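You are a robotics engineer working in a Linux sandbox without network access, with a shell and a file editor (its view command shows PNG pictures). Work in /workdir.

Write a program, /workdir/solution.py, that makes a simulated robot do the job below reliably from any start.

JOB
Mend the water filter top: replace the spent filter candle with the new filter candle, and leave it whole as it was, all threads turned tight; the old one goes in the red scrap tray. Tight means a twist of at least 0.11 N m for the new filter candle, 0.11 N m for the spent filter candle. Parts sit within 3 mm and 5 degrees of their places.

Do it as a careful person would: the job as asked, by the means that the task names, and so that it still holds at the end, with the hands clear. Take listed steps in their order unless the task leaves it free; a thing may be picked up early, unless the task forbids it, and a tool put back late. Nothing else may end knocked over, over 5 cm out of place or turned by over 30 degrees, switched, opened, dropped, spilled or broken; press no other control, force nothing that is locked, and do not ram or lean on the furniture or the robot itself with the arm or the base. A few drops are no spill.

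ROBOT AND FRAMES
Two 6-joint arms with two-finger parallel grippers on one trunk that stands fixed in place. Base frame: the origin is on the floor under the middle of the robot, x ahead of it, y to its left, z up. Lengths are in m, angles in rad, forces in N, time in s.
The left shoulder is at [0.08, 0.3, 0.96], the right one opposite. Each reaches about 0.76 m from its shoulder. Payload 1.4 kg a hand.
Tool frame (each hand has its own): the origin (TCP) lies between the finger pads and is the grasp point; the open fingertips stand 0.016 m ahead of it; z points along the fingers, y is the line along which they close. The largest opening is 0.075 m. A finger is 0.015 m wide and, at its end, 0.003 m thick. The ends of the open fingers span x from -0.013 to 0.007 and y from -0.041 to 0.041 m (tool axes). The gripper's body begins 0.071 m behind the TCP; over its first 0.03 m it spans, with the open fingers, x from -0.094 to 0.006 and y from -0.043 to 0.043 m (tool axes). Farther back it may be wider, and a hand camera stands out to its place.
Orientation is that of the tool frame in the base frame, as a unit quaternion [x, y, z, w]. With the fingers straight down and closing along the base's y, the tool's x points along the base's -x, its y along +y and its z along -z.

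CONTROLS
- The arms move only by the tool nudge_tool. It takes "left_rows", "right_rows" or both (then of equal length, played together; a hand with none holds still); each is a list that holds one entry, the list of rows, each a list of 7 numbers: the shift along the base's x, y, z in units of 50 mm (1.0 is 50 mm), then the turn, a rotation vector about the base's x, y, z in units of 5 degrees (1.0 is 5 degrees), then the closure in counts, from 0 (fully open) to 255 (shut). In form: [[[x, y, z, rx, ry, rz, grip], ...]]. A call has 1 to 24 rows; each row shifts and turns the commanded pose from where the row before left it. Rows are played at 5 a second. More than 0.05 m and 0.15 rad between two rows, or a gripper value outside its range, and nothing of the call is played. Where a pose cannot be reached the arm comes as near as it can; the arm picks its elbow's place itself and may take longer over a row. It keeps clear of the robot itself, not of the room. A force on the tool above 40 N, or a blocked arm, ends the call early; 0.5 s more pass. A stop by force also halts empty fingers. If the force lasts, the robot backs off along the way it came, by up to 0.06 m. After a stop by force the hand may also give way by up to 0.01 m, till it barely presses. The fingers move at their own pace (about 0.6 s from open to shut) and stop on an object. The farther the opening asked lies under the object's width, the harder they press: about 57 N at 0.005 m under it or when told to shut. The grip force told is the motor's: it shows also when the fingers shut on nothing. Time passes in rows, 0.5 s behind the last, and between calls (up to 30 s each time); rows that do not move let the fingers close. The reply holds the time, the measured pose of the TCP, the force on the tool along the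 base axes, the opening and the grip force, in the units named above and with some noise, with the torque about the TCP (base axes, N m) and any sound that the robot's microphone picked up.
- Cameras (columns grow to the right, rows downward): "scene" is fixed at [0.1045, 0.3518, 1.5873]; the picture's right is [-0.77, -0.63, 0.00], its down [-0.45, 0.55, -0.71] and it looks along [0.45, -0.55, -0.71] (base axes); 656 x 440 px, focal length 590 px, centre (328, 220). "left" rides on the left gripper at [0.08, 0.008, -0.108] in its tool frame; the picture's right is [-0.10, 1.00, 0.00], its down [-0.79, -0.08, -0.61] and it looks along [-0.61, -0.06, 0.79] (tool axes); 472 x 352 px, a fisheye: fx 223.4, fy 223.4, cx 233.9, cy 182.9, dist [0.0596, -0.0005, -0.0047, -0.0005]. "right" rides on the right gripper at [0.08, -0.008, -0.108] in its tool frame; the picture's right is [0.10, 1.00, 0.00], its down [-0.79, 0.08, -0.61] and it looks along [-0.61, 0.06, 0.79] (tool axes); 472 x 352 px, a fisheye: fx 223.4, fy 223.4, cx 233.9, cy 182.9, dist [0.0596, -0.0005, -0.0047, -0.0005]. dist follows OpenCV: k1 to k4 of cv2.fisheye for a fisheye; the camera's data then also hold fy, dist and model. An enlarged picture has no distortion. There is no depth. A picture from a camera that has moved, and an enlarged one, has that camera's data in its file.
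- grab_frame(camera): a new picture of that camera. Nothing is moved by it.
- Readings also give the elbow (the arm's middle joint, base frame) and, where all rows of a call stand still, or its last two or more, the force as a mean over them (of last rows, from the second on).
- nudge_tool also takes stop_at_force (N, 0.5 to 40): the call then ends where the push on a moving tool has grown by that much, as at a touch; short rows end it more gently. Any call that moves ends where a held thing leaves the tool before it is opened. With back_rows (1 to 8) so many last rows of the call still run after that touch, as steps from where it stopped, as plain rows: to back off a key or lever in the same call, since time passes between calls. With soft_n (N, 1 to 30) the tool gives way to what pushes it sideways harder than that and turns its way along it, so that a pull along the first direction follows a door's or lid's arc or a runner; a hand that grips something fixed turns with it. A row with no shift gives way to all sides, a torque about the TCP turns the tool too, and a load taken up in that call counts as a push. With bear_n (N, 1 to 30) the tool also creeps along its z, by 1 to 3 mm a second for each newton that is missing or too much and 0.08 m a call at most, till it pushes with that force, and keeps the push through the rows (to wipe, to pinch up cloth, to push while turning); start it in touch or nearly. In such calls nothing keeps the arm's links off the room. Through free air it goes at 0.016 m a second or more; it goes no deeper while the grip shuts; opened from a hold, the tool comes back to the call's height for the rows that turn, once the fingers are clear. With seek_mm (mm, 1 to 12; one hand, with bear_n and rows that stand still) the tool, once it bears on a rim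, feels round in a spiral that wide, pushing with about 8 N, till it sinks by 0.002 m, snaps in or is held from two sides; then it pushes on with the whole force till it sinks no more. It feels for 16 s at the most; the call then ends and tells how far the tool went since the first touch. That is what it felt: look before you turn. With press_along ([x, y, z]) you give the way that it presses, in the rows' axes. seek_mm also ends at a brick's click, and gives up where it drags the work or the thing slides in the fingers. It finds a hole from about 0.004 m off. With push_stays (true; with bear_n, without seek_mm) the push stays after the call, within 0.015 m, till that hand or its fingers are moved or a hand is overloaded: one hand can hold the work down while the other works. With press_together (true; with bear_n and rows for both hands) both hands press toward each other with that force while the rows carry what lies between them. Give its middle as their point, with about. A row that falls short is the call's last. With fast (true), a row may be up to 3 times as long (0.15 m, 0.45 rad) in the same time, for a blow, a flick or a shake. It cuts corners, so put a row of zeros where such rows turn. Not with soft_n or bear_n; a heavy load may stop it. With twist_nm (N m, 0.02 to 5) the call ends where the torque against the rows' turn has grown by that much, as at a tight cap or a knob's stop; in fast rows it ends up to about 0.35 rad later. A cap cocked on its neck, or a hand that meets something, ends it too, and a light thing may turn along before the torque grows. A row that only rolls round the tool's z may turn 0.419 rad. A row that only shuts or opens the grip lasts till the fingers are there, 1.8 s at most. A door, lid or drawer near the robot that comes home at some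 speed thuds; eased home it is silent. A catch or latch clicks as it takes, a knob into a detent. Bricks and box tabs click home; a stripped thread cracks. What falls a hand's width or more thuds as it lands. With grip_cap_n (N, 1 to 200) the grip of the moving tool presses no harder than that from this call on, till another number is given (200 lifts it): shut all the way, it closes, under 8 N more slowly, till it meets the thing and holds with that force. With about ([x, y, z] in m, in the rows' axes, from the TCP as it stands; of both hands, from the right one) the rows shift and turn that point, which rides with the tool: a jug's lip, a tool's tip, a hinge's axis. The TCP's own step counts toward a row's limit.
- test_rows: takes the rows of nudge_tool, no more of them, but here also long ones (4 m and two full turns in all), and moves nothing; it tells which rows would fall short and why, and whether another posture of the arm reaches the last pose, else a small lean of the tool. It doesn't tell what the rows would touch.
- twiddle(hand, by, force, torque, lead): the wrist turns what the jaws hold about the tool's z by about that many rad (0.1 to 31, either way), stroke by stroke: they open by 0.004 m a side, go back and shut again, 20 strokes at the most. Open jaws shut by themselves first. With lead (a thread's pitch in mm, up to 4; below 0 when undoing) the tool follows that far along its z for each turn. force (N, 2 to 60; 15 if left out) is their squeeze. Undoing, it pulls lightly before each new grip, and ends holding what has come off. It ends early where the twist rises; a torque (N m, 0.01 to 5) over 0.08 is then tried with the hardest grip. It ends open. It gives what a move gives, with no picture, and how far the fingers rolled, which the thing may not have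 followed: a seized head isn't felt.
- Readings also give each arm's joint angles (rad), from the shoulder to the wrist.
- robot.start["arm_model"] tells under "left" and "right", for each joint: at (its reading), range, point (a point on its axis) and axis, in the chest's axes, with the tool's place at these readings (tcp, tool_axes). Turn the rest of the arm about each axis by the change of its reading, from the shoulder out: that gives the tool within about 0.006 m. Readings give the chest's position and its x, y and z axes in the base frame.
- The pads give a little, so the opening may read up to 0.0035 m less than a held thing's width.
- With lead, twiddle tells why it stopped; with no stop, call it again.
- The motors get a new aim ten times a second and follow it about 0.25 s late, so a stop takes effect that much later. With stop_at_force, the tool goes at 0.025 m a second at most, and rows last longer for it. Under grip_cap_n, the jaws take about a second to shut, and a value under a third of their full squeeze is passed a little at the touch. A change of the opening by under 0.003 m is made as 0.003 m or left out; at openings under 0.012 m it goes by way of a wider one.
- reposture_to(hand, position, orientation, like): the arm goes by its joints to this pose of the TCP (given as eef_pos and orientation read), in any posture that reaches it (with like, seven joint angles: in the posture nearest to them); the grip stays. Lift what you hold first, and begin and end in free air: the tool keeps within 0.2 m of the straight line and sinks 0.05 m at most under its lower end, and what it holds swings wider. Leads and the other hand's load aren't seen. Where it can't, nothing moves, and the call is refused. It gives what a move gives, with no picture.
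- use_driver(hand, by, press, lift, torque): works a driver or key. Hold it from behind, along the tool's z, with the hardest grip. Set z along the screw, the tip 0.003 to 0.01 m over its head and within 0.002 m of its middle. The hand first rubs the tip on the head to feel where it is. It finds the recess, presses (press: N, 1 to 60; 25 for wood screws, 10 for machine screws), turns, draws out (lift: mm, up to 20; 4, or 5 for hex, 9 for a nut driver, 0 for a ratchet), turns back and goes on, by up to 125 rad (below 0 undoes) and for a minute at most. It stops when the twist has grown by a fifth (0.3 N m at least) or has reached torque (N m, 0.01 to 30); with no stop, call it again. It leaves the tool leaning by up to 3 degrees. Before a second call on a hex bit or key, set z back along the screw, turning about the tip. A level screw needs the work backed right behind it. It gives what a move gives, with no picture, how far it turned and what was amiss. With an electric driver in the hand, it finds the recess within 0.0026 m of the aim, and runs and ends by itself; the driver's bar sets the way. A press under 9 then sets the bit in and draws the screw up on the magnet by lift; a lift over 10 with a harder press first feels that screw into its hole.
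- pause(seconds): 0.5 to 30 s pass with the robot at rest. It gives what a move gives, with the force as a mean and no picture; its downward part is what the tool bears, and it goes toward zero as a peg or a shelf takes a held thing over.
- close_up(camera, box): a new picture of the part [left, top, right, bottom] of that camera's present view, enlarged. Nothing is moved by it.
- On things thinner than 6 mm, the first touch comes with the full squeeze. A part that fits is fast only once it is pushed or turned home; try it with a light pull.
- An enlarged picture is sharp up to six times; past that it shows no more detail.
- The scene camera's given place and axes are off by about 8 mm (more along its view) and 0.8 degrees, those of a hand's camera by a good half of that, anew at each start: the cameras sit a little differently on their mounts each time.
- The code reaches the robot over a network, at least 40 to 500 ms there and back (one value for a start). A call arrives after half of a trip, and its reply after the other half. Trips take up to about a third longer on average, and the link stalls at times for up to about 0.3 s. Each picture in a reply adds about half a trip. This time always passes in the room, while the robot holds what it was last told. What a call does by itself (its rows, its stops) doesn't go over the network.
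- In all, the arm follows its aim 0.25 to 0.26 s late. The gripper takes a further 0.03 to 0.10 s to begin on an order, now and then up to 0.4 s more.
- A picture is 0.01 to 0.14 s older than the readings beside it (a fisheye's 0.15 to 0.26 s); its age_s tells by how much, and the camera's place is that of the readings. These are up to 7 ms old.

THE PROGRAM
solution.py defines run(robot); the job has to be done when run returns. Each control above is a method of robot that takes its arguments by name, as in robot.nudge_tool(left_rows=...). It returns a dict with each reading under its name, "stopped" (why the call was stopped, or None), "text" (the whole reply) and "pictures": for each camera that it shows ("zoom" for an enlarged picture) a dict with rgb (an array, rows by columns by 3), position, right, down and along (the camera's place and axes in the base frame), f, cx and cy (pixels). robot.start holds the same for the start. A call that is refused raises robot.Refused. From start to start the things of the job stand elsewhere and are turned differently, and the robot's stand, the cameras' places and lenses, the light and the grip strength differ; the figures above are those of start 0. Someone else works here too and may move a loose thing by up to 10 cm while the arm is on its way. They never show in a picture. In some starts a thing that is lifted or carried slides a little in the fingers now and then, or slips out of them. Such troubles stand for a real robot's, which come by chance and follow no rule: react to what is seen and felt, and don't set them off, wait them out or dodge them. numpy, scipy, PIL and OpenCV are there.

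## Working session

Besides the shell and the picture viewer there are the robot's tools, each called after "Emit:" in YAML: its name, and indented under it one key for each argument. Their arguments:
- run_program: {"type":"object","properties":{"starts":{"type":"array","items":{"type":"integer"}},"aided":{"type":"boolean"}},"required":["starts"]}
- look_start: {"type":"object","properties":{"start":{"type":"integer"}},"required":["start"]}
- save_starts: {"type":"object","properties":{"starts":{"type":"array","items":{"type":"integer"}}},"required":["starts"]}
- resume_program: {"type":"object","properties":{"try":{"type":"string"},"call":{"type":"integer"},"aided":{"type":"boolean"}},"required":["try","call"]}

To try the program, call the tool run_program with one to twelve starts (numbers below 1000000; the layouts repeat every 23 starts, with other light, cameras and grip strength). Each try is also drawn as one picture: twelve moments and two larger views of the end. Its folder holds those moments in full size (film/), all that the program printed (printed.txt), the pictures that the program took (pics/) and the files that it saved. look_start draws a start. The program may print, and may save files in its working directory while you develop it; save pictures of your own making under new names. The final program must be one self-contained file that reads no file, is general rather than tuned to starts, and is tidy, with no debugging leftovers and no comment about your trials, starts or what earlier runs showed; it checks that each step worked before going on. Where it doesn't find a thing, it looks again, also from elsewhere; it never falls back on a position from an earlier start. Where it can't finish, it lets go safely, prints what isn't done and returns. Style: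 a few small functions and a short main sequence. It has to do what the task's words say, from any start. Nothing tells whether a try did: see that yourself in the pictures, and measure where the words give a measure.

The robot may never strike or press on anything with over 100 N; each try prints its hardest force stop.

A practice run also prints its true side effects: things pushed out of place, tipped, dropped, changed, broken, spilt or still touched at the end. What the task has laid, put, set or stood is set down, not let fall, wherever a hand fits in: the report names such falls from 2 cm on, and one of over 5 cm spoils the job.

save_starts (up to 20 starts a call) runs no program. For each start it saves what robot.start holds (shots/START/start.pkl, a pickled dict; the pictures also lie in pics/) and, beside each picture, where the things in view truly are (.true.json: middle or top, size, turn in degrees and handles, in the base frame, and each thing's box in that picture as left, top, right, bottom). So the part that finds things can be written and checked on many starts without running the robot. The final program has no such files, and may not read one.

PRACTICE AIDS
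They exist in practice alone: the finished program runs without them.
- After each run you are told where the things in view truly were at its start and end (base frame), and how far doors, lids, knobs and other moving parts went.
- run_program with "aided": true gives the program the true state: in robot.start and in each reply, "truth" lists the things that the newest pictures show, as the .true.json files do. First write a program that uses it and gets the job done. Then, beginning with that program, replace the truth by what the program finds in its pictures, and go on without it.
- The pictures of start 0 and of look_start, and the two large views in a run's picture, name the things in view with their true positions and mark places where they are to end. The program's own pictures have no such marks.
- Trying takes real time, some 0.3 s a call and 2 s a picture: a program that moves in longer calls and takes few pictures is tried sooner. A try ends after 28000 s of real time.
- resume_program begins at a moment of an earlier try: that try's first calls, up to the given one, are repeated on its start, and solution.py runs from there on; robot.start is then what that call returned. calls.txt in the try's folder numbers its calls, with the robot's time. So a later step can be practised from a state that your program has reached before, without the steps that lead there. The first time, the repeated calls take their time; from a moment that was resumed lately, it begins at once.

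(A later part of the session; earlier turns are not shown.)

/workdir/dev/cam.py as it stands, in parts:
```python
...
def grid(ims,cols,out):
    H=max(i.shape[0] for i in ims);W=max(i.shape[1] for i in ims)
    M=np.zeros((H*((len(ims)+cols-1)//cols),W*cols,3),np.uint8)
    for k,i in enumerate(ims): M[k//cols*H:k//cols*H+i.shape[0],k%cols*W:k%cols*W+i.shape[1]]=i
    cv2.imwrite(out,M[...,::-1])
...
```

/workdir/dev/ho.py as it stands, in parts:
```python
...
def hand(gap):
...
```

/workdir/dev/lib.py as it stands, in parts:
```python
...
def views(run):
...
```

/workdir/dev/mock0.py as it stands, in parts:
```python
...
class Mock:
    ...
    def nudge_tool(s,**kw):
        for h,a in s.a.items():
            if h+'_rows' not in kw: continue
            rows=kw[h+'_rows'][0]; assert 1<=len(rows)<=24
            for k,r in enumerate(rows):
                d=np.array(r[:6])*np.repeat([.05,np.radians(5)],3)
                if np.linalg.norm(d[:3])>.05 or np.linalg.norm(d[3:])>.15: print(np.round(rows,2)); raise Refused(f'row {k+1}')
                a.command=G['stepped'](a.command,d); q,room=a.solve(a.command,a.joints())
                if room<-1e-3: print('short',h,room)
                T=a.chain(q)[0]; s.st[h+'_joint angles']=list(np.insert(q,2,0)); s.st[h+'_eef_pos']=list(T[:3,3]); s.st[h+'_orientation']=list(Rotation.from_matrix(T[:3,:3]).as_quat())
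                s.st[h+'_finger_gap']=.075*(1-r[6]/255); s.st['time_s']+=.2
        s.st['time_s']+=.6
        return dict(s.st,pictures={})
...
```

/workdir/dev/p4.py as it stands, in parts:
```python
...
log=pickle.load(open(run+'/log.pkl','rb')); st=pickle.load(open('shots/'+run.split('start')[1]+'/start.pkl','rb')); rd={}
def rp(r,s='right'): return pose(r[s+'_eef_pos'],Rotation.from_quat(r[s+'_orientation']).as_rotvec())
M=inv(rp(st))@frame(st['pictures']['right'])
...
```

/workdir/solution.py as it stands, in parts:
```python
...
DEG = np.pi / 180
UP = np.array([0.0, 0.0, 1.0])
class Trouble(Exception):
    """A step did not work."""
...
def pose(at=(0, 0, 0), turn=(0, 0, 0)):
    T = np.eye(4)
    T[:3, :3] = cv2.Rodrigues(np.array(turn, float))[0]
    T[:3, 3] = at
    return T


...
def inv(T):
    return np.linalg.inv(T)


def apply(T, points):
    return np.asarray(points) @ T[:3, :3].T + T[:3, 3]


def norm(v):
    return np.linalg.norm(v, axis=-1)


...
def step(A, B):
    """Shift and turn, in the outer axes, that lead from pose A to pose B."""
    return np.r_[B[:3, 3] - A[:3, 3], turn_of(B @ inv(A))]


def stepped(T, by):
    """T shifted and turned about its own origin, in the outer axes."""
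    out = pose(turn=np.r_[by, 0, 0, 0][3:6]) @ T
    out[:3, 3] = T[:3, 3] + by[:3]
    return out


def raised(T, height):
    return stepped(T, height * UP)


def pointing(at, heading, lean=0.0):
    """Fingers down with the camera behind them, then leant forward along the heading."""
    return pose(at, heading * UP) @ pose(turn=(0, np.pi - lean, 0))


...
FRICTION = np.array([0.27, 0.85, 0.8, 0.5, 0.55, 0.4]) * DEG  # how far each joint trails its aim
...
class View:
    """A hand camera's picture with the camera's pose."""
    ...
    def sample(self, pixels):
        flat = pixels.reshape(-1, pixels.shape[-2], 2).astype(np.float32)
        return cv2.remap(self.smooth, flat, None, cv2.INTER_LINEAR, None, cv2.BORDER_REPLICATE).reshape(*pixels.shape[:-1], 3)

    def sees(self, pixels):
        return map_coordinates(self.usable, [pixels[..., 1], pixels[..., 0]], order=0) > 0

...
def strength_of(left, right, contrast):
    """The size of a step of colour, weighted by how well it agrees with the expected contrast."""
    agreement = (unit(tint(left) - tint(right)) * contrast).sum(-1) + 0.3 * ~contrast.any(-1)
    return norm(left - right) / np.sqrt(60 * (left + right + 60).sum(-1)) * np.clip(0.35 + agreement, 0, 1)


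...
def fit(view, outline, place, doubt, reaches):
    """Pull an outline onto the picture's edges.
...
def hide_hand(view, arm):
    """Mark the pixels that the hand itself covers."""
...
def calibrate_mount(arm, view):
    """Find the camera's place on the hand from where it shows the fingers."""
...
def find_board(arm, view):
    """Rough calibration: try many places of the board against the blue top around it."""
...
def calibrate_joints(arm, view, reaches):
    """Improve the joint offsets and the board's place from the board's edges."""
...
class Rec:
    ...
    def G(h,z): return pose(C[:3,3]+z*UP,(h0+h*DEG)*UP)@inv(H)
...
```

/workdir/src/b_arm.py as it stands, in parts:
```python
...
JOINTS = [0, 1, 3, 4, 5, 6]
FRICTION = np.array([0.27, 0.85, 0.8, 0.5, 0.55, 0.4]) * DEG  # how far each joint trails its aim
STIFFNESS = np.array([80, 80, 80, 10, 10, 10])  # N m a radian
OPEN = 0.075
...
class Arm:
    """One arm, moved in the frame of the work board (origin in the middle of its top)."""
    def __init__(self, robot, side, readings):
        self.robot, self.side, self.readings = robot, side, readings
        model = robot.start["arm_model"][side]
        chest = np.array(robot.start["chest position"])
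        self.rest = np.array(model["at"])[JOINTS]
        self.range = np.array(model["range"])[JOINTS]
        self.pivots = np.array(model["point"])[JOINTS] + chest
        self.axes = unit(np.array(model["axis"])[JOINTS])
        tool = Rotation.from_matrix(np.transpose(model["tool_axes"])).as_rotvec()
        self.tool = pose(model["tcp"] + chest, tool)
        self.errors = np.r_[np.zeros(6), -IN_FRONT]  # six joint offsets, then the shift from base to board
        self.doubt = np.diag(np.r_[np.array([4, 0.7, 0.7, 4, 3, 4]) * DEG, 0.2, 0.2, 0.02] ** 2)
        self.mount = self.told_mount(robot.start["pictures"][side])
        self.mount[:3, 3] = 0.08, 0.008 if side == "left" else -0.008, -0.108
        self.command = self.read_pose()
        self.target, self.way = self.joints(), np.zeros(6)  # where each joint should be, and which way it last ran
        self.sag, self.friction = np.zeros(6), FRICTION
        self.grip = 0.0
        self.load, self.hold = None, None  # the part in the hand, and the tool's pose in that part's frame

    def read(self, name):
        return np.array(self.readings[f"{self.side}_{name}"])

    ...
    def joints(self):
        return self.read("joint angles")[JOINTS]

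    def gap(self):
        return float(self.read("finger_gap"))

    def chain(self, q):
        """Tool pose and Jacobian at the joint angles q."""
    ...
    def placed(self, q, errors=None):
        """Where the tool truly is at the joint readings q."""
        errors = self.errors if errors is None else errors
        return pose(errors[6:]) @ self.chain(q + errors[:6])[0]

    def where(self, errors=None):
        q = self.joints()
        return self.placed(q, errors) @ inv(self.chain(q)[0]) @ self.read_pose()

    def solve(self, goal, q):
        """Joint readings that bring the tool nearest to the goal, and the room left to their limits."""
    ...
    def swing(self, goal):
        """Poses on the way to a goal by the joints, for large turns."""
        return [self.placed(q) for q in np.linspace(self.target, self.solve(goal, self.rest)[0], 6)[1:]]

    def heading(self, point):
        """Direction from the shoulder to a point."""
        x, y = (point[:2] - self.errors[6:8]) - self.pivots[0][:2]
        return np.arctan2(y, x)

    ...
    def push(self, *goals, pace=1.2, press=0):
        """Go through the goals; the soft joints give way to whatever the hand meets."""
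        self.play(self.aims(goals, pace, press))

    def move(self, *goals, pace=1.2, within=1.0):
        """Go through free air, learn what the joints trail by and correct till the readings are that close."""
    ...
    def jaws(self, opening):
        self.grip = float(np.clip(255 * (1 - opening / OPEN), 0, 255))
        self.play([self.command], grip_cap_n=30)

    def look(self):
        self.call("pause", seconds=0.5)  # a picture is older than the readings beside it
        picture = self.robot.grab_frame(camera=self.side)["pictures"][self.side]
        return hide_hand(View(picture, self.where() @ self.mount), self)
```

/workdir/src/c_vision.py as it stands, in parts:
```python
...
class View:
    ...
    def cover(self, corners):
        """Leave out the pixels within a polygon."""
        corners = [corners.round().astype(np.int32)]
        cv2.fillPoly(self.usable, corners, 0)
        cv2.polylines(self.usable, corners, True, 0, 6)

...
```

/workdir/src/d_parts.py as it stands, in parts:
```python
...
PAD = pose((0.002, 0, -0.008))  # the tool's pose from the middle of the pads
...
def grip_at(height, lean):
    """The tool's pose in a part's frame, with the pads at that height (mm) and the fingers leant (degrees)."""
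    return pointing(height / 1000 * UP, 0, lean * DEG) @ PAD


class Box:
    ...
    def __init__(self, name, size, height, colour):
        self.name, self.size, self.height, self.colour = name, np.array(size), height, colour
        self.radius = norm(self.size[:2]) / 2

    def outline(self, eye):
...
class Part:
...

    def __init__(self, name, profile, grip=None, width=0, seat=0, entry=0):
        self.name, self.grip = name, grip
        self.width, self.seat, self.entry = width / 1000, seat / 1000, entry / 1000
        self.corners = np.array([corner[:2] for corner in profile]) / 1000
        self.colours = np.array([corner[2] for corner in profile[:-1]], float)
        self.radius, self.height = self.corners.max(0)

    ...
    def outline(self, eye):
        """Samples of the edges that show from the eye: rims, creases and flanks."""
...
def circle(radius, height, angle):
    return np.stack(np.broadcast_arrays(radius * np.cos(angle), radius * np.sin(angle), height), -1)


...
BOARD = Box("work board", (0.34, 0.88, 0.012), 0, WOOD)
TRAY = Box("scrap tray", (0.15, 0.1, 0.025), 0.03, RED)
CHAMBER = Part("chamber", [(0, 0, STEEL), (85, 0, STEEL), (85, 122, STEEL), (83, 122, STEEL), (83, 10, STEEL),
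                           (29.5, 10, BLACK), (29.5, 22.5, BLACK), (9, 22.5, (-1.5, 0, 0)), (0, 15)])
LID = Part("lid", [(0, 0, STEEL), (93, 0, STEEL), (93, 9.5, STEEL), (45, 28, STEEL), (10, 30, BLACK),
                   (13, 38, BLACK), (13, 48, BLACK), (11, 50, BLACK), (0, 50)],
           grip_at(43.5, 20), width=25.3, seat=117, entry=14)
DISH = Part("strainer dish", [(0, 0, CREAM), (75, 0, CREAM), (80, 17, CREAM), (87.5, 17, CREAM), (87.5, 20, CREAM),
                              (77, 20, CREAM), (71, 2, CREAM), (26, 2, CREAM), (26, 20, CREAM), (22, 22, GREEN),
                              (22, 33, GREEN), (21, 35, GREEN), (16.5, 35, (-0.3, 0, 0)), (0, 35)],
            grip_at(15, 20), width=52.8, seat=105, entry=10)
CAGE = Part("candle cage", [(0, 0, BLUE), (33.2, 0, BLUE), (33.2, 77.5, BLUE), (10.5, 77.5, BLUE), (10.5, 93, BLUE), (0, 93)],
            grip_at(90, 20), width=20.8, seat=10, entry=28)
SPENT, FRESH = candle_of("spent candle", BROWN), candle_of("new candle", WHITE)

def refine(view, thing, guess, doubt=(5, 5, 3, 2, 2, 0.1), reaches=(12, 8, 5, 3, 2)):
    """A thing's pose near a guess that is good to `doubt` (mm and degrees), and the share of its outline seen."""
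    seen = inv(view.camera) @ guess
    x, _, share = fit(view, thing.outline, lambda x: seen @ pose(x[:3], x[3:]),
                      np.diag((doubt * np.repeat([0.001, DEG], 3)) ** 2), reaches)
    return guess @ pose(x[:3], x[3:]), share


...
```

View /workdir/tmp/a.png

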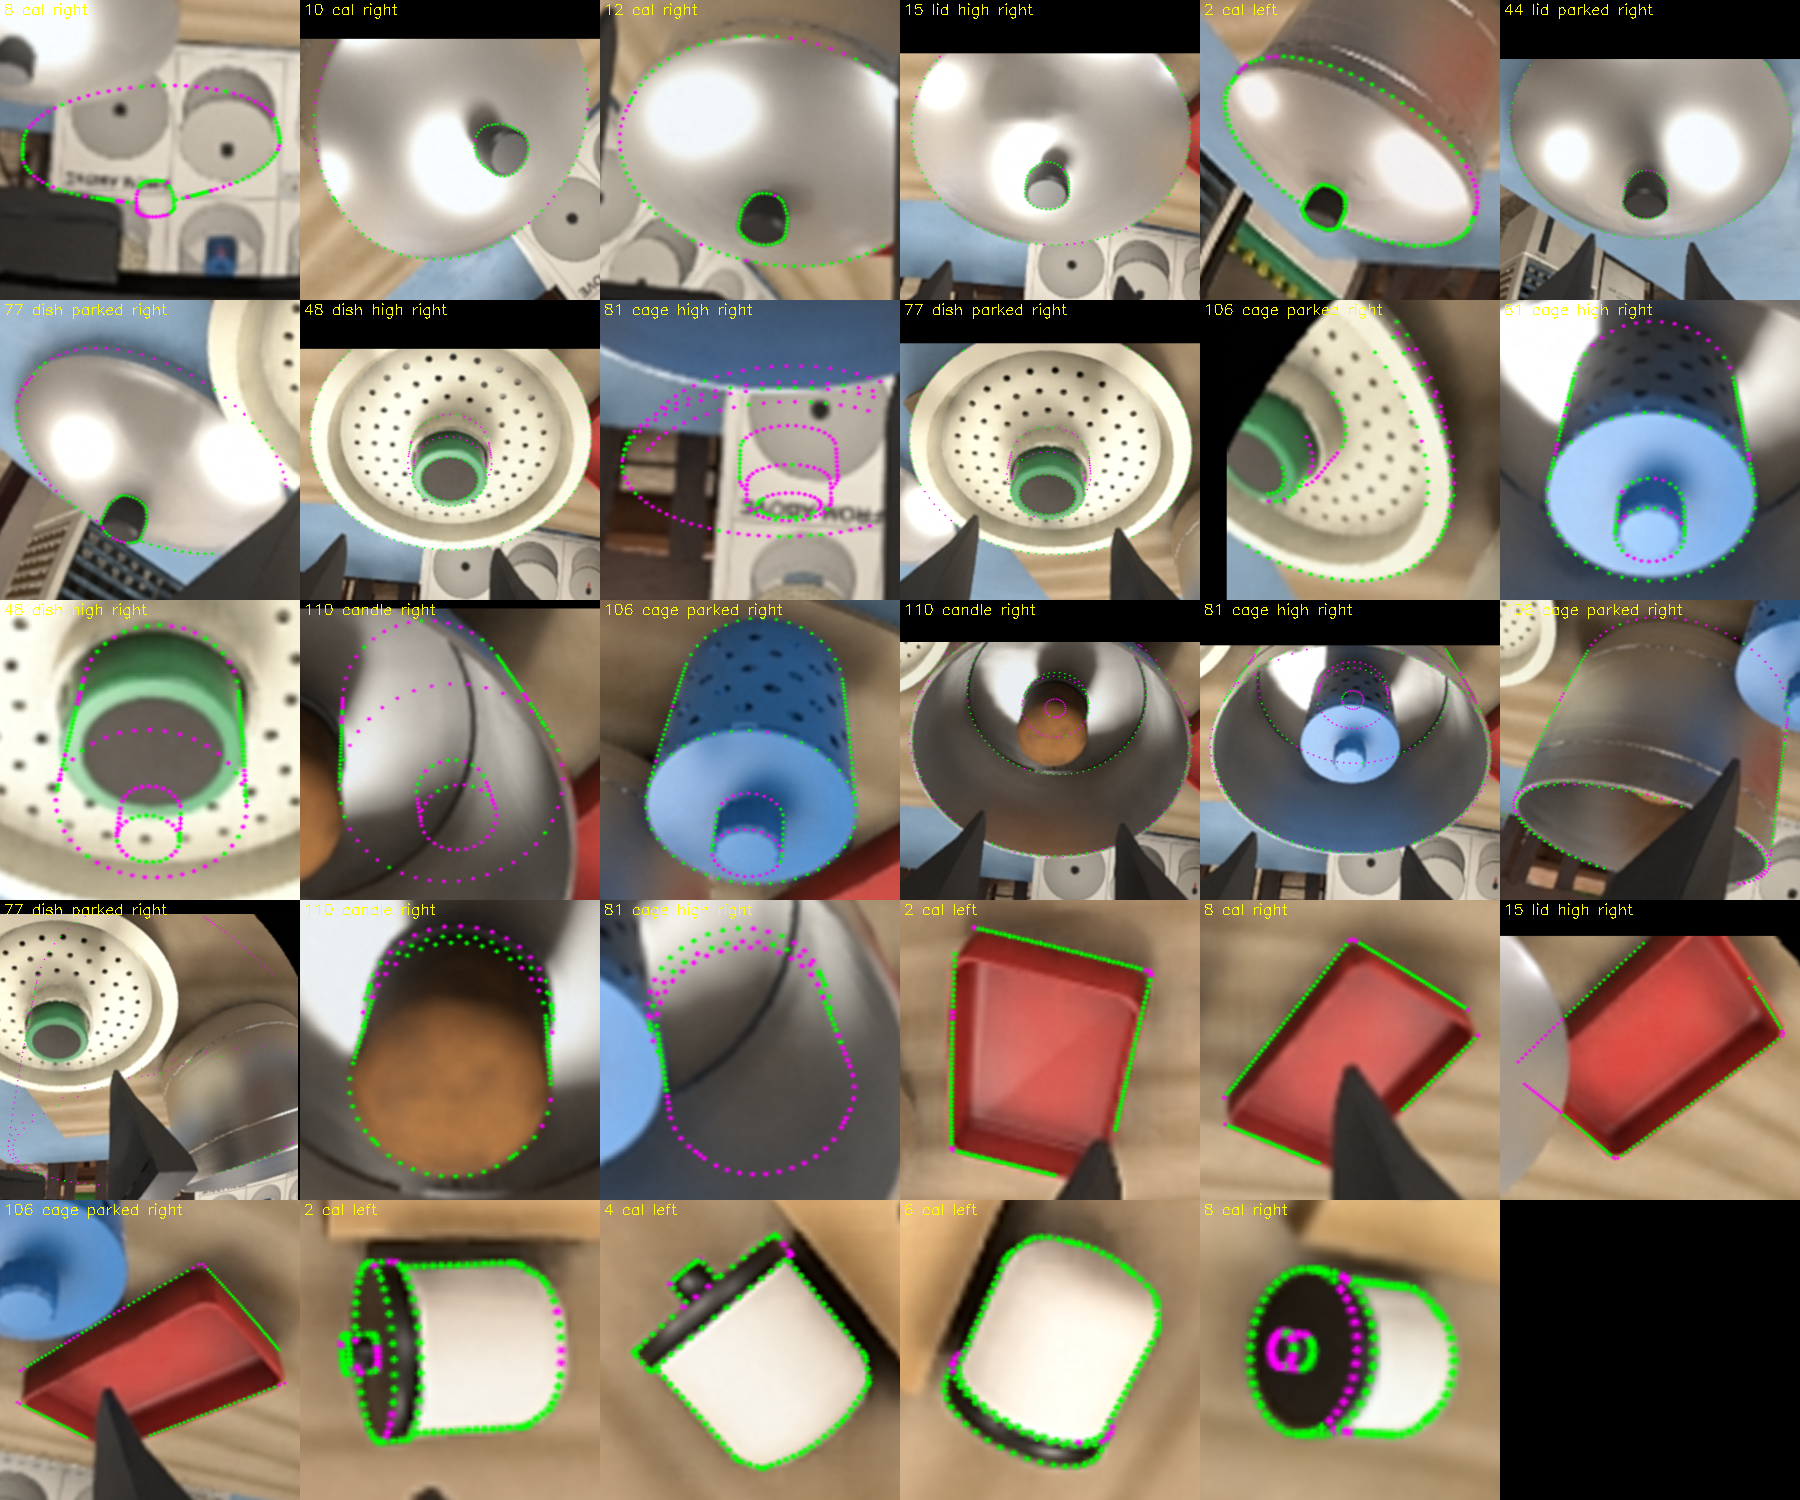

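```bash
cd /workdir && python3 - <<'E'
s=open('src/d_parts.py').read()
a=s.index('def refine('); 
s=s[:a]+'''# ---------------------------------------------------------------- finding them

SAFE = 0.2  # a hand at this height clears everything on the board


def refine(view, thing, guess, doubt=None, reaches=(12, 8, 5, 3, 2)):
    """A thing's pose near a guess that is good to `doubt` (mm, degrees), and the share of its outline seen."""
    if doubt is None:
        plumb = abs(guess[2, :3])
        doubt = np.r_[5 - 2 * plumb, (2 + 8 * plumb) * [1, 1, 0.01 if isinstance(thing, Part) else 1]]
    seen = inv(view.camera) @ guess
    x, _, share = fit(view, thing.outline, lambda x: seen @ pose(x[:3], x[3:]),
                      np.diag((doubt * np.repeat([0.001, DEG], 3)) ** 2), reaches)
    return guess @ pose(x[:3], x[3:]), share


def square(half, pitch):
    """Level shifts on a grid."""
    line = np.arange(-half, half + 1) * pitch
    return np.array([(x, y, 0) for x in line for y in line])


def search(view, thing, guesses):
    """Slide each guess over a small level square and refine those that meet the picture's edges best."""
    shifts, ranked = square(4, 0.005), []
    for guess in guesses:
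        seen = inv(view.camera) @ guess
        samples = thing.outline(inv(seen)[:3, 3])
        samples = samples[::len(samples) // 60 + 1]
        points = apply(seen, samples[:, :3]) + (shifts @ view.camera[:3, :3])[:, None]
        pixels, across = view.across(points, samples[:, 3:6] @ seen[:3, :3].T)
        strength = strength_of(view.sample(pixels + 2.5 * across), view.sample(pixels - 2.5 * across), samples[:, 6:])
        scores = (np.minimum(strength, 0.3) * view.sees(pixels)).mean(1)
        ranked.append((scores.max(), stepped(guess, shifts[scores.argmax()])))
    ranked.sort(key=lambda entry: -entry[0])
    return max((refine(view, thing, guess, reaches=(8, 5, 3, 2)) for _, guess in ranked[:5]), key=lambda found: found[1])


def hide_load(view, arm):
    """Leave out the pixels that the part in the hand covers."""
    if arm.load:
        points = np.vstack([circle(*corner, np.arange(36) * 10 * DEG) for corner in arm.load.corners])
        pixels = view.pixels(apply(inv(arm.hold @ arm.mount), points))
        view.cover(cv2.convexHull(pixels.astype(np.float32)))
    return view


def viewpoint(arm, point, turn=0.0):
    """A tool pose from which the camera sees a point well, past what the hand holds."""
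    aside = 0.06 + 1.3 * arm.load.radius if arm.load else 0
    for lean in np.arange(10, 60, 4) * DEG:
        back = max(0.13, (clear_height(arm) - point[2]) / np.cos(lean))
        goal = pointing(point, arm.heading(point) + turn, lean) @ pose((-0.01, -aside, -back))
        if arm.load:
            goal = upright(arm, goal[:3, 3] - arm.hold[2, 3] * UP) @ arm.hold
        if arm.room(goal) > 0.1:
            break
    return goal


def find(arm, thing, guesses, confirm=True):
    """Look for a thing at its likely poses, then farther round them and from other places."""
    for aside in (0, 0, 0), (0, -0.12, 0), (0, 0.12, 0), (-0.12, 0, 0):
        aim = apply(guesses[0], thing.height * UP) + aside
        travel(arm, viewpoint(arm, aim))
        view = hide_load(arm.look(), arm)
        for half in 0, 3:
            at, share = search(view, thing, [stepped(guess, shift) for guess in guesses for shift in square(half, 0.045)])
            if share > thing.least:
                far = norm(apply(at, thing.height * UP) - aim) > 0.05
                return find(arm, thing, [at], False) if far and confirm else at
    raise Trouble(f"the {thing.name} is not to be found")
'''
s=s.replace('''        self.radius = norm(self.size[:2]) / 2
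''','''        self.radius, self.least = norm(self.size[:2]) / 2, 0.6
''')
s=s.replace('''seat=0, entry=0):
        self.name, self.grip = name, grip''','''seat=0, entry=0, least=0.55):
        self.name, self.grip, self.least = name, grip, least''')
s=s.replace('(9, 22.5, (-1.5, 0, 0)), (0, 15)])','(9, 22.5, (-1.5, 0, 0)), (0, 15)], least=0.42)')
open('src/d_parts.py','w').write(s)
E
cat > src/e_job.py <<'E'


# ---------------------------------------------------------------- handling

def upright(arm, point, turn=0.0):
    """The pose of a standing part that faces away from the arm's shoulder."""
    return pose(point, (arm.heading(point) + turn) * UP)


def lying(point, heading):
    """The pose of a candle on its side over a point, with its dome toward the heading."""
    return pose(point + 0.027 * UP, heading * UP) @ pose(turn=(0, 94 * DEG, 0)) @ pose(-0.0345 * UP)


def seat_of(arm, part, chamber):
    return upright(arm, chamber[:3, 3] + part.seat * UP)


def clear_height(arm):
    """The tool's height at which the hand and its load pass over the chamber."""
    return max(0.14, arm.load.seat + 0.04) + arm.load.grip[2, 3] if arm.load else SAFE


def travel(arm, goal, **options):
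    """Go up, across and down."""
    ends = arm.placed(arm.target), goal
    way = [raised(T, max(0, clear_height(arm) - T[2, 3])) for T in ends] if norm(step(*ends)[:2]) > 0.08 else []
    arm.move(*way, goal, **options)


def opening_for(part):
    return max(part.width + 0.013, 0.05)


def close_on(arm, part, at, grip):
    arm.move(at @ grip, pace=0.5, within=0.0015)
    arm.jaws(0)
    if abs(arm.gap() - part.width) > 0.003:
        raise Trouble(f"the fingers missed the {part.name}")
    arm.load, arm.hold = part, inv(at) @ arm.where()


def pick(arm, part, at, grip, away=0.04 * UP):
    """Stop short of a part, look where it is, and grip it."""
    arm.jaws(opening_for(part))
    for _ in range(3):
        travel(arm, stepped(at @ grip, away), within=0.002)
        before, (at, share) = at, refine(arm.look(), part, at)
        if share < 0.8 * part.least:
            raise Trouble(f"the {part.name} is not where it was")
        if norm(step(before, at)[:3]) < 0.008:
            break
    close_on(arm, part, at, grip)
    return at


def check_hold(arm):
    """Measure how the part sits in the fingers; returns the picture."""
    view = arm.look()
    at, share = refine(view, arm.load, arm.where() @ inv(arm.hold), (3, 1, 4, 0.7, 3, 0.1))
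    if abs(arm.gap() - arm.load.width) > 0.004:
        raise Trouble(f"the {arm.load.name} has left the fingers")
    if share > 0.7 * arm.load.least:
        arm.hold = inv(at) @ arm.where()
    return view


def lower(arm, goal):
    """Lower the held part till it rests; where it stands high, try a little to each side."""
    for aside in (0, 0), (0.002, 0), (-0.002, 0), (0, 0.002), (0, -0.002):
        tool = stepped(goal @ arm.hold, np.r_[aside, 0])
        arm.move(raised(tool, arm.load.entry), pace=0.5, within=0.001)
        arm.push(raised(tool, -0.007), pace=0.25)
        if arm.where()[2, 3] < tool[2, 3] + 0.0045:
            return
    raise Trouble(f"the {arm.load.name} does not go down")


def let_go(arm, away=0.045 * UP):
    opening = opening_for(arm.load) if arm.load else min(arm.gap() + 0.013, OPEN)
    here, arm.load = arm.where(), None
    arm.jaws(opening)
    arm.move(stepped(here, away), pace=0.6)


def put(arm, goal):
    travel(arm, raised(goal, arm.load.entry + 0.005) @ arm.hold, within=0.004)
    check_hold(arm)
    lower(arm, goal)
    let_go(arm)


def take(arm, part, places):
    """Find a standing part and grip it, unless it is in the hand."""
    if not arm.load:
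        places[part] = find(arm, part, [upright(arm, places[part][:3, 3])])
        places[part] = pick(arm, part, upright(arm, places[part][:3, 3]), part.grip)


def free_spot(arm, part, places, wish):
    """The level spot nearest to the wish that has room round it and is easy to reach."""
    spots = square(50, 0.01) + [0, round(wish[1], 2), 0]
    beside = abs(spots[:, 1]) > BOARD.size[1] / 2 + part.radius + 0.005
    spots[beside, 2] = -BOARD.size[2]
    free = (beside | (abs(spots[:, 1]) < BOARD.size[1] / 2 - 0.025)) & (abs(spots[:, 0] + 0.025) < 0.12)
    free &= norm(spots[:, :2] - arm.shoulder()) > 0.27
    for thing, at in places.items():
        if thing is not part:
            free &= norm(spots[:, :2] - at[:2, 3]) > thing.radius + part.radius + 0.015
    for spot in sorted(spots[free], key=lambda spot: norm(spot - wish)):
        if arm.room(upright(arm, spot) @ part.grip) > 0.2:
            return spot
    raise Trouble(f"there is no room for the {part.name}")


# ---------------------------------------------------------------- turning the candle

def headings(start, end):
    return np.linspace(start, end, int(abs(end - start) / 8) + 2)[1:] * DEG


def twist(arm, axis, start, end, press):
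    """Turn the held candle about its axis, pressing down so that the chamber stays; returns the torque."""
    arm.push(*[upright(arm, axis, turn) @ arm.hold for turn in headings(start, end)], press=press)
    return abs(arm.target - arm.joints())[5] * STIFFNESS[5]


def regrip(arm, start, end):
    """Open, swing back round the standing candle and grip it again; returns the foot of its axis."""
    part, axis = arm.load, (arm.where() @ inv(arm.hold))[:3, 3]
    arm.push(upright(arm, axis, start * DEG) @ arm.hold)
    arm.load = None
    arm.jaws(opening_for(part))
    arm.move(*[upright(arm, axis, turn) @ part.grip for turn in headings(start, end)])
    at, share = refine(arm.look(), part, upright(arm, axis, end * DEG), (4, 4, 3, 0.7, 0.7, 0.1))
    if share < 0.7 * part.least:
        raise Trouble(f"the {part.name} is not where it was")
    close_on(arm, part, upright(arm, at[:3, 3], end * DEG), part.grip)
    return at[:3, 3]


def comes_off(arm):
    """A light pull tells whether the thread still holds the candle."""
    tool, before = arm.placed(arm.target), arm.where()[2, 3]
    arm.push(raised(tool, 0.012), pace=0.4)
    return arm.where()[2, 3] > before + 0.0045


# ---------------------------------------------------------------- the steps

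PARKING = {LID: (-0.14, -0.34, 0), DISH: (-0.11, -0.15, 0), CAGE: (-0.14, 0, 0)}  # wished for, from the chamber
SIDE_GRIPS = [grip_at(36, lean) for lean in (115, 107)]
END_FOR_END = pose(0.072 * UP, (np.pi, 0, 0))
MEETING = pose((0.42, 0, 0.93), (40 * DEG, 0, 0)) @ pose(turn=-75 * DEG * UP)  # the candle's pose, base frame


def calibrate(arm):
    """Learn the camera's place on the hand, the joints' offsets and the board's place."""
    side = 1 if arm.side == "left" else -1
    calibrate_mount(arm, arm.look(hide=False))
    find_board(arm, arm.look())
    seen = 0
    for x, y, turn in (-0.12, 0.15, 0), (-0.06, 0.33, 60), (-0.06, 0.33, -60):
        arm.move(viewpoint(arm, np.array([x, y * side, 0]), turn * side * DEG) @ pose(-0.04 * UP))
        seen += calibrate_joints(arm, arm.look())
    if seen < 2:
        raise Trouble("the work board is not to be made out")


def survey(arm, places):
    """Find the filter top by its lid, and the tray."""
    places[TRAY] = find(arm, TRAY, [pose((0, 0.05, 0), turn * UP) for turn in np.arange(0, 180, 12) * DEG])
    places[LID] = find(arm, LID, [pose((0, -BOARD.size[1] / 4, LID.seat))])
    places[CHAMBER] = raised(places[LID], -LID.seat)


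def park(arm, places, part):
    """Lift a part off and stand it beside the chamber."""
    places.setdefault(part, seat_of(arm, part, places[CHAMBER]))
    take(arm, part, places)
    if places[part][2, 3] > part.seat - 0.005:
        places[CHAMBER] = raised(places[part], -part.seat)
    goal = upright(arm, free_spot(arm, part, places, places[CHAMBER][:3, 3] + PARKING[part]))
    put(arm, goal)
    places[part] = goal
    places[part] = find(arm, part, [goal])


def unscrew(arm, places):
    axis = find(arm, SPENT, [seat_of(arm, SPENT, places[CHAMBER])])[:3, 3]
    arm.jaws(opening_for(SPENT))
    travel(arm, raised(upright(arm, axis) @ SPENT.grip, 0.035), within=0.002)
    axis = refine(arm.look(), SPENT, upright(arm, axis), (5, 5, 3, 0.7, 0.7, 0.1))[0][:3, 3]
    close_on(arm, SPENT, upright(arm, axis), SPENT.grip)
    start = 0
    for stroke in range(14):
        twist(arm, axis, start, 90, press=2 if stroke else 10)
        if stroke > 1 and comes_off(arm):
            arm.move(*[raised(upright(arm, axis, turn * DEG), height) @ arm.hold for turn, height in ((60, 0.02), (30, 0.02), (0, 0.03))])
            places[CHAMBER] = pose(axis * [1, 1, 0] + places[CHAMBER][2, 3] * UP)
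            return
        axis, start = regrip(arm, 90, -90), -90
    raise Trouble("the spent candle does not come off")


def scrap(arm, places):
    """Stand the spent candle in the tray, tipped onto its stub and the edge of its foot."""
    places[TRAY] = find(arm, TRAY, [places[TRAY]])
    goal = upright(arm, places[TRAY][:3, 3] * [1, 1, 0]) @ pose((0.013, 0, 0.0065), (0, -22 * DEG, 0))
    put(arm, goal)
    at = find(arm, SPENT, [goal])
    if (abs(apply(inv(places[TRAY]) @ at, SPENT.height / 2 * UP))[:2] > TRAY.size[:2] / 2 - 0.02).any():
        raise Trouble("the spent candle is not in the tray")


def best_grip(arm, at, flip=np.eye(4)):
    """The side grip on a lying candle that leaves the joints most room: that room, the candle's pose, the grip."""
    options = [(at @ pose(turn=spin * DEG * UP), flip @ grip, abs(spin)) for spin in (0, 15, -15) for grip in SIDE_GRIPS]
    return max(((min(arm.room(at @ grip, raised(at @ grip, 0.045)), 0.3) - spin / 200, at, grip) for at, grip, spin in options),
               key=lambda option: option[0])


def fetch(arm, places):
    """Pick up the new candle with the camera at its stub's end; turn it round first where that is out of reach."""
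    for _ in range(3):
        point = apply(places[FRESH], 0.0345 * UP) * [1, 1, 0] if FRESH in places else np.array([0, 0.28, 0])
        places[FRESH] = find(arm, FRESH, [lying(point, turn) for turn in np.arange(0, 360, 20) * DEG])
        room, at, grip = best_grip(arm, places[FRESH])
        if room > 0.05:
            pick(arm, FRESH, at, grip, 0.05 * UP)
            arm.move(raised(arm.where(), 0.06), pace=0.6)
            return
        pick(arm, FRESH, *best_grip(arm, places[FRESH], END_FOR_END)[1:], 0.05 * UP)
        spot = free_spot(arm, FRESH, places, np.array([-0.01, 0.3, 0]))
        goals = [lying(spot, arm.heading(spot) + turn * DEG) for turn in (80, -80, 95, -95)]
        places[FRESH] = max(goals, key=lambda goal: min(arm.room(goal @ arm.hold), best_grip(arm, goal)[0]))
        arm.move(raised(arm.where(), 0.05), pace=0.6)
        arm.move(*arm.swing(raised(places[FRESH], 0.05) @ arm.hold))
        put(arm, places[FRESH])
    raise Trouble("the new candle lies out of reach")


def hand_over(giver, taker):
    """The right hand takes the candle by its dome, with its fingers across those of the left."""
    giver.move(*giver.swing(pose(giver.errors[6:]) @ MEETING @ giver.hold), within=0.004)
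    check_hold(giver)
    at = giver.where() @ inv(giver.hold) @ pose(turn=90 * DEG * UP)
    taker.move(*taker.swing(stepped(at @ FRESH.grip, 0.08 * at[:3, 2])))
    pick(taker, FRESH, at, FRESH.grip, 0.035 * at[:3, 2])
    let_go(giver, -0.07 * giver.where()[:3, 2])
    giver.move(*giver.swing(viewpoint(giver, np.array([-0.1, 0.35, 0]))))


def line_up(arm, places):
    """Bring the held part over its seat, looking at it and at the chamber on the way down."""
    part = arm.load
    for height in (0.09, part.entry) if part.radius < 0.05 else (part.entry + 0.015,):
        travel(arm, raised(seat_of(arm, part, places[CHAMBER]), height) @ arm.hold, within=0.002)
        view = hide_load(check_hold(arm), arm)
        if part.radius < 0.05:
            at, share = refine(view, CHAMBER, places[CHAMBER], (4, 4, 3, 0.7, 0.7, 0.1))
            if share > 0.8 * CHAMBER.least:
                places[CHAMBER] = pose(at[:3, 3])
    return seat_of(arm, part, places[CHAMBER])


def screw_in(arm, places):
    arm.move(*arm.swing(viewpoint(arm, places[CHAMBER][:3, 3] + CHAMBER.height * UP)))
    places[CHAMBER] = pose(find(arm, CHAMBER, [places[CHAMBER]])[:3, 3])
    axis = line_up(arm, places)[:3, 3] + 0.006 * UP
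    lower(arm, upright(arm, axis))
    twist(arm, axis, 0, 90, press=2)
    for stroke in range(12):
        chunk = 180 if stroke < 5 else 18
        for start in range(90, -90, -chunk):
            if twist(arm, axis, start, start - chunk, press=5) > 0.175 and chunk < 180:
                if twist(arm, axis, start - chunk, start - chunk - 6, press=5) > 0.175:
                    arm.push(upright(arm, axis, (start - chunk - 4) * DEG) @ arm.hold)
                    let_go(arm, 0.03 * UP)
                    return
        axis = regrip(arm, -90, 90)
    raise Trouble("the new candle does not get tight")


def refit(arm, places, part):
    """Put a part back on its seat, and correct it till it sits in the middle."""
    if not arm.load:
        places[CHAMBER] = pose(find(arm, CHAMBER, [places[CHAMBER]])[:3, 3]) if part is not LID else places[CHAMBER]
    for _ in range(3):
        take(arm, part, places)
        lower(arm, line_up(arm, places))
        let_go(arm)
        seat = seat_of(arm, part, places[CHAMBER])
        places[part] = seat
        places[part] = find(arm, part, [seat])
        miss = step(seat, places[part])
        if norm(miss[:2]) < 0.0025 and abs(miss[2]) < 0.004 and norm(miss[3:5]) < 3 * DEG:
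            return
    raise Trouble(f"the {part.name} does not sit right")


def back_off(arm):
    if arm.load and abs(arm.gap() - arm.load.width) < 0.004:
        arm.move(raised(arm.where(), 0.03), pace=0.5)
    else:
        arm.load = None
        let_go(arm)


def attempt(task, arm, *arguments):
    for tries_left in 2, 1, 0:
        try:
            return task(arm, *arguments)
        except Trouble as trouble:
            print(f"{task.__name__}: {trouble}")
            if not tries_left:
                raise
            back_off(arm)


def run(robot):
    readings, places = dict(robot.start), {}
    left, right = Arm(robot, "left", readings), Arm(robot, "right", readings)
    try:
        attempt(calibrate, right)
        attempt(survey, right, places)
        for part in LID, DISH, CAGE:
            attempt(park, right, places, part)
        attempt(unscrew, right, places)
        attempt(scrap, right, places)
        travel(right, viewpoint(right, places[CHAMBER][:3, 3]))
        left.errors[6:], left.doubt[6:, 6:] = right.errors[6:], np.eye(3) * 0.02 ** 2
        attempt(calibrate, left)
        attempt(fetch, left, places)
        hand_over(left, right)
        attempt(screw_in, right, places)
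        for part in CAGE, DISH, LID:
            attempt(refit, right, places, part)
    except (Trouble, robot.Refused) as trouble:
        print("Not done:", trouble)
E
python3 - <<'E'
s=open('/workdir/src/b_arm.py').read()
s=s.replace('''    def heading(self, point):
        """Direction from the shoulder to a point."""
        x, y = (point[:2] - self.errors[6:8]) - self.pivots[0][:2]
''','''    def shoulder(self):
        return self.pivots[0][:2] + self.errors[6:8]

    def heading(self, point):
        """Direction from the shoulder to a point."""
        x, y = point[:2] - self.shoulder()
''')
s=s.replace('''    def look(self):''','''    def look(self, hide=True):''')
s=s.replace('''        return hide_hand(View(picture, self.where() @ self.mount), self)''','''        view = View(picture, self.where() @ self.mount)
        return hide_hand(view, self) if hide else view''')
open('/workdir/src/b_arm.py','w').write(s)
E
cat > dev/rec2.py <<'E'


# ---- development recorder
import pickle as _pk, time as _tm, sys as _sys, traceback as _tb
np.set_printoptions(precision=1, suppress=True, linewidth=220)
_NAMES={'lid':'chamber lid','strainer dish':'strainer dish','candle cage':'candle cage','spent candle':'spent filter candle','new candle':'new filter candle','chamber':'filter chamber','scrap tray':'scrap tray'}
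class Rec:
    def __init__(s, robot):
        s._r=robot; s.start=robot.start; s.Refused=robot.Refused; s.log=[('start',{},robot.start,0)]; s.truth={}; s.t0=_tm.time(); s._note(robot.start); s.views=[]; s.fits=[]; s.out=open('dev.txt','w'); s.rd=dict(robot.start); s.snaps=[]
    def _note(s,rep):
        for t in rep.get('truth') or []: s.truth[t['name']]=t
    def __getattr__(s,name):
        def call(**kw):
            rep=getattr(s._r,name)(**kw); s._note(rep); s.rd.update(rep); s.log.append((name,kw,rep,_tm.time()-s.t0))
            snd=[l for l in rep.get('text','').split('\n') if 'sound' in l or 'heard' in l or 'microphone' in l]
            if rep.get('stopped') or snd: s.say('!!',rep.get('stopped'),snd)
            return rep
        return call
    def say(s,*a):
        st=[f.name for f in _tb.extract_stack()[:-1] if f.name in _TASKS]
        print(len(s.log)-1,'%.0f'%s.rd['time_s'],'.'.join(st),*a,file=s.out,flush=True)
    def true(s,thing):
        t=s.truth.get(_NAMES.get(thing.name)); b=s.truth.get('filter work board')
        if not t or not b or 'centre' not in t: return ''
        return 'T%s y%d t%d'%((np.array(t['centre'])-b['centre']+[0,0,.001])*1000,t['yaw'],t['tilt'])
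_TASKS=[k for k,v in list(globals().items()) if callable(v) and getattr(v,'__module__','')==__name__ and k not in('attempt','run','search','refine','fit','Rec')]
_run=run
def run(robot):
    rec=Rec(robot); G=globals(); state={'depth':0}
    def wrap(name,after,owner=None):
        old=getattr(owner,name) if owner else G[name]
        def new(*a,**k):
            state['depth']+=name=='search'
            try: r=old(*a,**k)
            finally: state['depth']-=name=='search'
            after(r,*a,**k); return r
        new.__name__=name
        setattr(owner,name,new) if owner else G.__setitem__(name,new)
    def looked(v,arm,**k):
        v.index=len(rec.log)-1; rec.views.append((v.index,'.'.join(f.name for f in _tb.extract_stack() if f.name in _TASKS),arm.side,v.camera,arm.mount,arm.gap()))
    def fitted(r,view,thing,guess,*a,**k):
        if state['depth']: return
        T,s=r; rec.fits.append((view.index,thing.name,T,s,guess if isinstance(guess,np.ndarray) else guess[0],np.packbits(view.usable),dict(rec.truth.get(_NAMES.get(thing.name)) or {})))
        c=apply(T,thing.height/2*UP)*1000; z=T[:3,2]
        rec.say('SEE',thing.name[:7],'%.2f'%s,c,'tilt',z[:2]/DEG if z[2]>.9 else 'az%.0f el%.0f'%(np.arctan2(z[1],z[0])/DEG,np.arcsin(z[2])/DEG),rec.true(thing),rec.true(CHAMBER) if thing in(SPENT,FRESH) and abs(c[1]+200)<60 else '')
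    def st(a): return 'at',a.where()[:3,3]*1000,'miss',step(a.where(),a.placed(a.target))[:3]*1000,'e',(a.target-a.joints())/DEG,'F',a.read('contact_force'),'Tz',a.read('torque')[2],'g%.1f'%(a.gap()*1000)
    wrap('look',looked,Arm); wrap('refine',fitted); wrap('search',fitted)
    def pushed(r,a,*g,**k):
        if _sys._getframe(2).f_code.co_name!='move': rec.say('PUSH',k.get('press',''),*st(a))
    wrap('push',pushed,Arm)
    def moved(r,a,*g,**k):
        m=step(a.where(),g[-1])
        if norm(m[:3])>max(min(k.get('within',1),.012),.002) or norm(m[3:])>3*DEG: rec.say('MOVE short',m[:3]*1000,m[3:]/DEG,'room %.2f'%a.room(g[-1]),*st(a))
    wrap('move',moved,Arm)
    wrap('close_on',lambda r,a,p,at,g: rec.say('GRIP',*st(a),'off',step(g,a.hold)[:3]*1000))
    wrap('calibrate_joints',lambda r,a,v: rec.say(a.side,r,a.errors[:6]/DEG,a.errors[6:]*1000))
    wrap('calibrate_mount',lambda r,a,v: rec.say(a.side,r,a.mount[:3,3]*1000))
    try: _run(rec)
    finally:
        print('calls',len(rec.log),'pictures',len(rec.views),'time',rec.rd['time_s'],'real %.0f'%(_tm.time()-rec.t0))
        _pk.dump(rec.log,open('log.pkl','wb')); _pk.dump({'views':rec.views,'fits':rec.fits},open('extra.pkl','wb'))
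E
cat > dev/mk.sh <<'E'
cd /workdir; cat src/[a-e]_*.py ${1:+dev/$1.py} > solution.py; python3 -m py_compile solution.py; wc -l solution.py
E
bash dev/mk.sh rec2
```

```text
998 solution.py
```

```bash
cd /workdir && cat > dev/mock.py <<'E'
import sys,pickle,json,glob,os
import numpy as np
from scipy.spatial.transform import Rotation
G={'__name__':'sol'}
for f in sorted(glob.glob('/workdir/src/[a-e]_*.py')): exec(compile(open(f).read(),f,'exec'),G)
globals().update({k:v for k,v in G.items() if k[0]!='_' and k!='run'})
import traceback
G['FRICTION']=FRICTION*0; G['STIFFNESS']=np.array([1e6]*5+[10])
class Refused(Exception): pass
def hand(gap):
    P=[]
    for s in(1,-1):
        for t in np.linspace(0,1,12):
            for x in np.linspace(.006,-.005-.06*t,5):
                for y in (gap/2,gap/2+.003+.033*t*t): P.append([x,s*y,.016-.087*t])
    P+=[[x,y,z] for x in np.linspace(-.094,.006,10) for y in np.linspace(-.043,.043,7) for z in(-.071,-.1)]
    P+=[[x,y,z] for x in(.02,.04,.06,.08,.1) for y in(-.02,.02) for z in(-.1,-.13)]
    P+=[[-.044+.035*np.cos(a),.035*np.sin(a),z] for a in np.arange(0,6.2,1) for z in(-.13,-.17,-.22)]
    return np.array(P)
def stack(): return '.'.join(f.name for f in traceback.extract_stack() if f.filename.endswith(('e_job.py','d_parts.py')) and f.name not in('run','attempt'))
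class Mock:
    Refused=Refused
    def __init__(s,B,tray,new):
        s.start=pickle.load(open('/workdir/shots/0/start.pkl','rb')); s.st={k:v for k,v in s.start.items() if k not in('pictures','arm_model')}; s.B=np.r_[B,.747]
        s.a={h:Arm(s,h,s.st) for h in('left','right')}
        for a in s.a.values(): a.errors[6:]=-s.B; a.held=None
        s.w={CHAMBER:pose((0,-.2,0)),TRAY:pose((*tray[:2],0),tray[2]*DEG*UP),FRESH:lying(np.r_[new[:2],0],new[2]*DEG)}
        for p in(LID,DISH,CAGE,SPENT): s.w[p]=pose((0,-.2,p.seat))
        s.thread={SPENT:1150.}; s.notes={}; s.n=0; s.pics=0
    def note(s,k,v):
        k=stack()+' '+k; s.notes[k]=max(s.notes.get(k,0),v)
    def nudge_tool(s,**kw):
        s.n+=1
        for h,a in s.a.items():
            if h+'_rows' not in kw: continue
            rows=kw[h+'_rows'][0]; assert 1<=len(rows)<=24
            for k,r in enumerate(rows):
                d=np.array(r[:6])*np.repeat([.05,np.radians(5)],3)
                if np.linalg.norm(d[:3])>.05 or np.linalg.norm(d[3:])>.15: raise Refused(f'row {k+1}')
                a.command=stepped(a.command,d); before=a.where(); goal=pose(-s.B)@a.command; p=a.held
                if p and p in s.thread:
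                    s.thread[p]-=step(before,goal)[5]/DEG
                    if s.thread[p]<0 and p is SPENT: del s.thread[p]
                    else: goal[2,3]=before[2,3]
                q,room=a.solve(goal,a.joints())
                if room<-1e-3: s.note('short',-room)
                if p is FRESH and s.thread.get(p,0)>1250: q=q+[0,0,0,0,0,.025]; a.lag=1
                T=a.chain(q)[0]; s.st[h+'_joint angles']=list(np.insert(q,2,0)); s.st[h+'_eef_pos']=list(T[:3,3]); s.st[h+'_orientation']=list(Rotation.from_matrix(T[:3,:3]).as_quat())
                gap=.075*(1-r[6]/255); W=a.where()
                if gap<.01 and not p:
                    for t,P in s.w.items():
                        c=apply(inv(P)@W@inv(PAD),np.zeros(3))
                        if isinstance(t,Part) and t.width and norm(c[:2])<.005 and (abs(c[2]-t.grip[2,3]+.008)<.005 or t in(FRESH,SPENT) and .025<c[2]<.06): a.held=p=t; a.H=inv(W)@P
                if gap>.01: a.held=p=None
                if p:
                    gap=p.width; s.w[p]=W@a.H
                    if p is FRESH and p not in s.thread and norm(s.w[p][:3,3]-[0,-.2,.0135])<.01: s.thread[p]=0
                s.st[h+'_finger_gap']=gap; s.st['time_s']+=.2
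                P=apply(W,hand(gap))
                if p: P=np.vstack([P,apply(s.w[p],np.vstack([circle(*c,np.arange(12)*np.pi/6) for c in p.corners]))]); 
                n=len(hand(gap))
                r_=norm(P[:,:2]-[0,-.2]); m=(abs(r_-.084)<.005)&(P[:,2]<.126)
                if p in(LID,DISH) and norm(s.w[p][:2,3]-[0,-.2])<.006: m[n:]=0
                if m.any(): s.note('rim',.126-P[m,2].min())
                m=(P[:,0]>.18)&(abs(P[:,1])<.22)&(P[:,2]<.26)
                if m.any(): s.note('leaflet',P[m,0].max()-.18)
                m=(P[:,1]>.48)&(P[:,2]<.1)&(P[:,0]>-.08)
                if m.any(): s.note('basket',P[m,1].max()-.48)
                if P[:n,2].min()<.002: s.note('floor',.002-P[:n,2].min())
                for t in(LID,DISH,CAGE,SPENT):
                    if t is p or t.name in CUR: continue
                    c=apply(inv(s.w[t]),P); m=(norm(c[:,:2])<t.radius+.003)&(c[:,2]>0)&(c[:,2]<t.height+.003)
                    if m.any() and norm(s.w[t][:2,3]-W[:2,3])>.03: s.note('hit '+t.name,t.height+.003-c[m,2].min())
                o=s.a['left' if h=='right' else 'right']; Q=apply(o.where(),hand(o.gap()))
                if norm(o.where()[:3,3]-W[:3,3])<.4:
                    from scipy.spatial.distance import cdist
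                    d=cdist(P[:n],Q).min()
                    if d<.015: s.note('hands',.015-d)
        s.st['time_s']+=.8
        return dict(s.st,pictures={},stopped=None)
    def grab_frame(s,camera): s.pics+=1; return {'pictures':{camera:s.start['pictures'][camera]},'stopped':None}
    def pause(s,**kw): s.st['time_s']+=1; return dict(s.st,pictures={},text='',stopped=None)
CUR=[]
def true_pose(thing,guess):
    T=M.w[thing]
    if thing is TRAY: return T
    return min((T@pose(turn=a*DEG*UP) for a in range(0,360,1)),key=lambda A:-np.trace(A[:3,:3].T@guess[:3,:3]))
def vis(view,thing,T):
    S=inv(view.camera)@T; o=thing.outline(inv(S)[:3,3]); f=view.sees(view.pixels(apply(S,o[:,:3]))).mean()
    if f<.5: M.note('unseen '+thing.name,1-f)
    return f
def m_refine(view,thing,guess,doubt=None,reaches=None): T=true_pose(thing,guess); vis(view,thing,T); return T,.9
def m_search(view,thing,guesses):
    g=max(guesses,key=lambda g:g[:3,2]@M.w[thing][:3,2]); T=true_pose(thing,g); return T,.9*(vis(view,thing,T)>.25)
def m_board(arm,view): arm.errors[6:]=-M.B
G.update(refine=m_refine,search=m_search,find_board=m_board,calibrate_mount=lambda a,v:True,calibrate_joints=lambda a,v:True)
L=[((.547,-.11),(-.015,-.013,-24),(-.042,.255,13)),((.497,-.01),(.019,.076,-76),(-.019,.27,141)),((.497,-.01),(-.071,.124,47),(-.037,.309,96)),((.547,-.16),(-.045,.076,-179),(-.04,.215,-102)),((.547,-.16),(0,.052,7),(-.022,.328,-118)),((.497,-.11),(-.087,.128,-80),(-.013,.308,-46)),((.547,-.16),(.049,.012,-164),(-.049,.277,-151)),((.397,-.06),(.034,.049,131),(.011,.326,-18)),((.497,-.16),(-.004,-.012,-158),(.005,.224,17)),((.547,-.11),(-.07,.114,139),(-.002,.27,94)),((.547,-.01),(.05,.13,0),(.03,.22,90))]
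for i in map(int,sys.argv[1:]):
    B,t,n=L[i]; M=Mock(B,t,(n[0],n[1],n[2]+90)); G['run'](M)
    print('==',i,'time %.0f'%M.st['time_s'],'calls',M.n,'pics',M.pics,{t.name[:5]:(T[:3,3]*1000).round().tolist() for t,T in M.w.items() if t not in(TRAY,CHAMBER)})
    for k,v in M.notes.items(): print('   ',k,'%.3f'%v)
E
time python3 dev/mock.py 0 1
```

```text
refit: the candle cage does not sit right
refit: the candle cage does not sit right
refit: the candle cage does not sit right
Not done: the candle cage does not sit right
== 0 time 667 calls 318 pics 102 {'new c': [0.0, -199.0, 20.0], 'lid': [-140.0, -540.0, -19.0], 'strai': [-130.0, -340.0, -7.0], 'candl': [0.0, -200.0, 3.0], 'spent': [-3.0, -8.0, -0.0]}
    park.put.lower floor 0.004
    park.put.let_go floor 0.004
refit: the candle cage does not sit right
refit: the candle cage does not sit right
refit: the candle cage does not sit right
Not done: the candle cage does not sit right
== 1 time 671 calls 318 pics 102 {'new c': [-0.0, -199.0, 20.0], 'lid': [-140.0, -540.0, -19.0], 'strai': [-130.0, -340.0, -7.0], 'candl': [0.0, -200.0, 3.0], 'spent': [29.0, 84.0, -0.0]}
    park.put.lower floor 0.004
    park.put.let_go floor 0.004
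real	0m20.278s
user	0m19.915s
sys	0m0.393s
```

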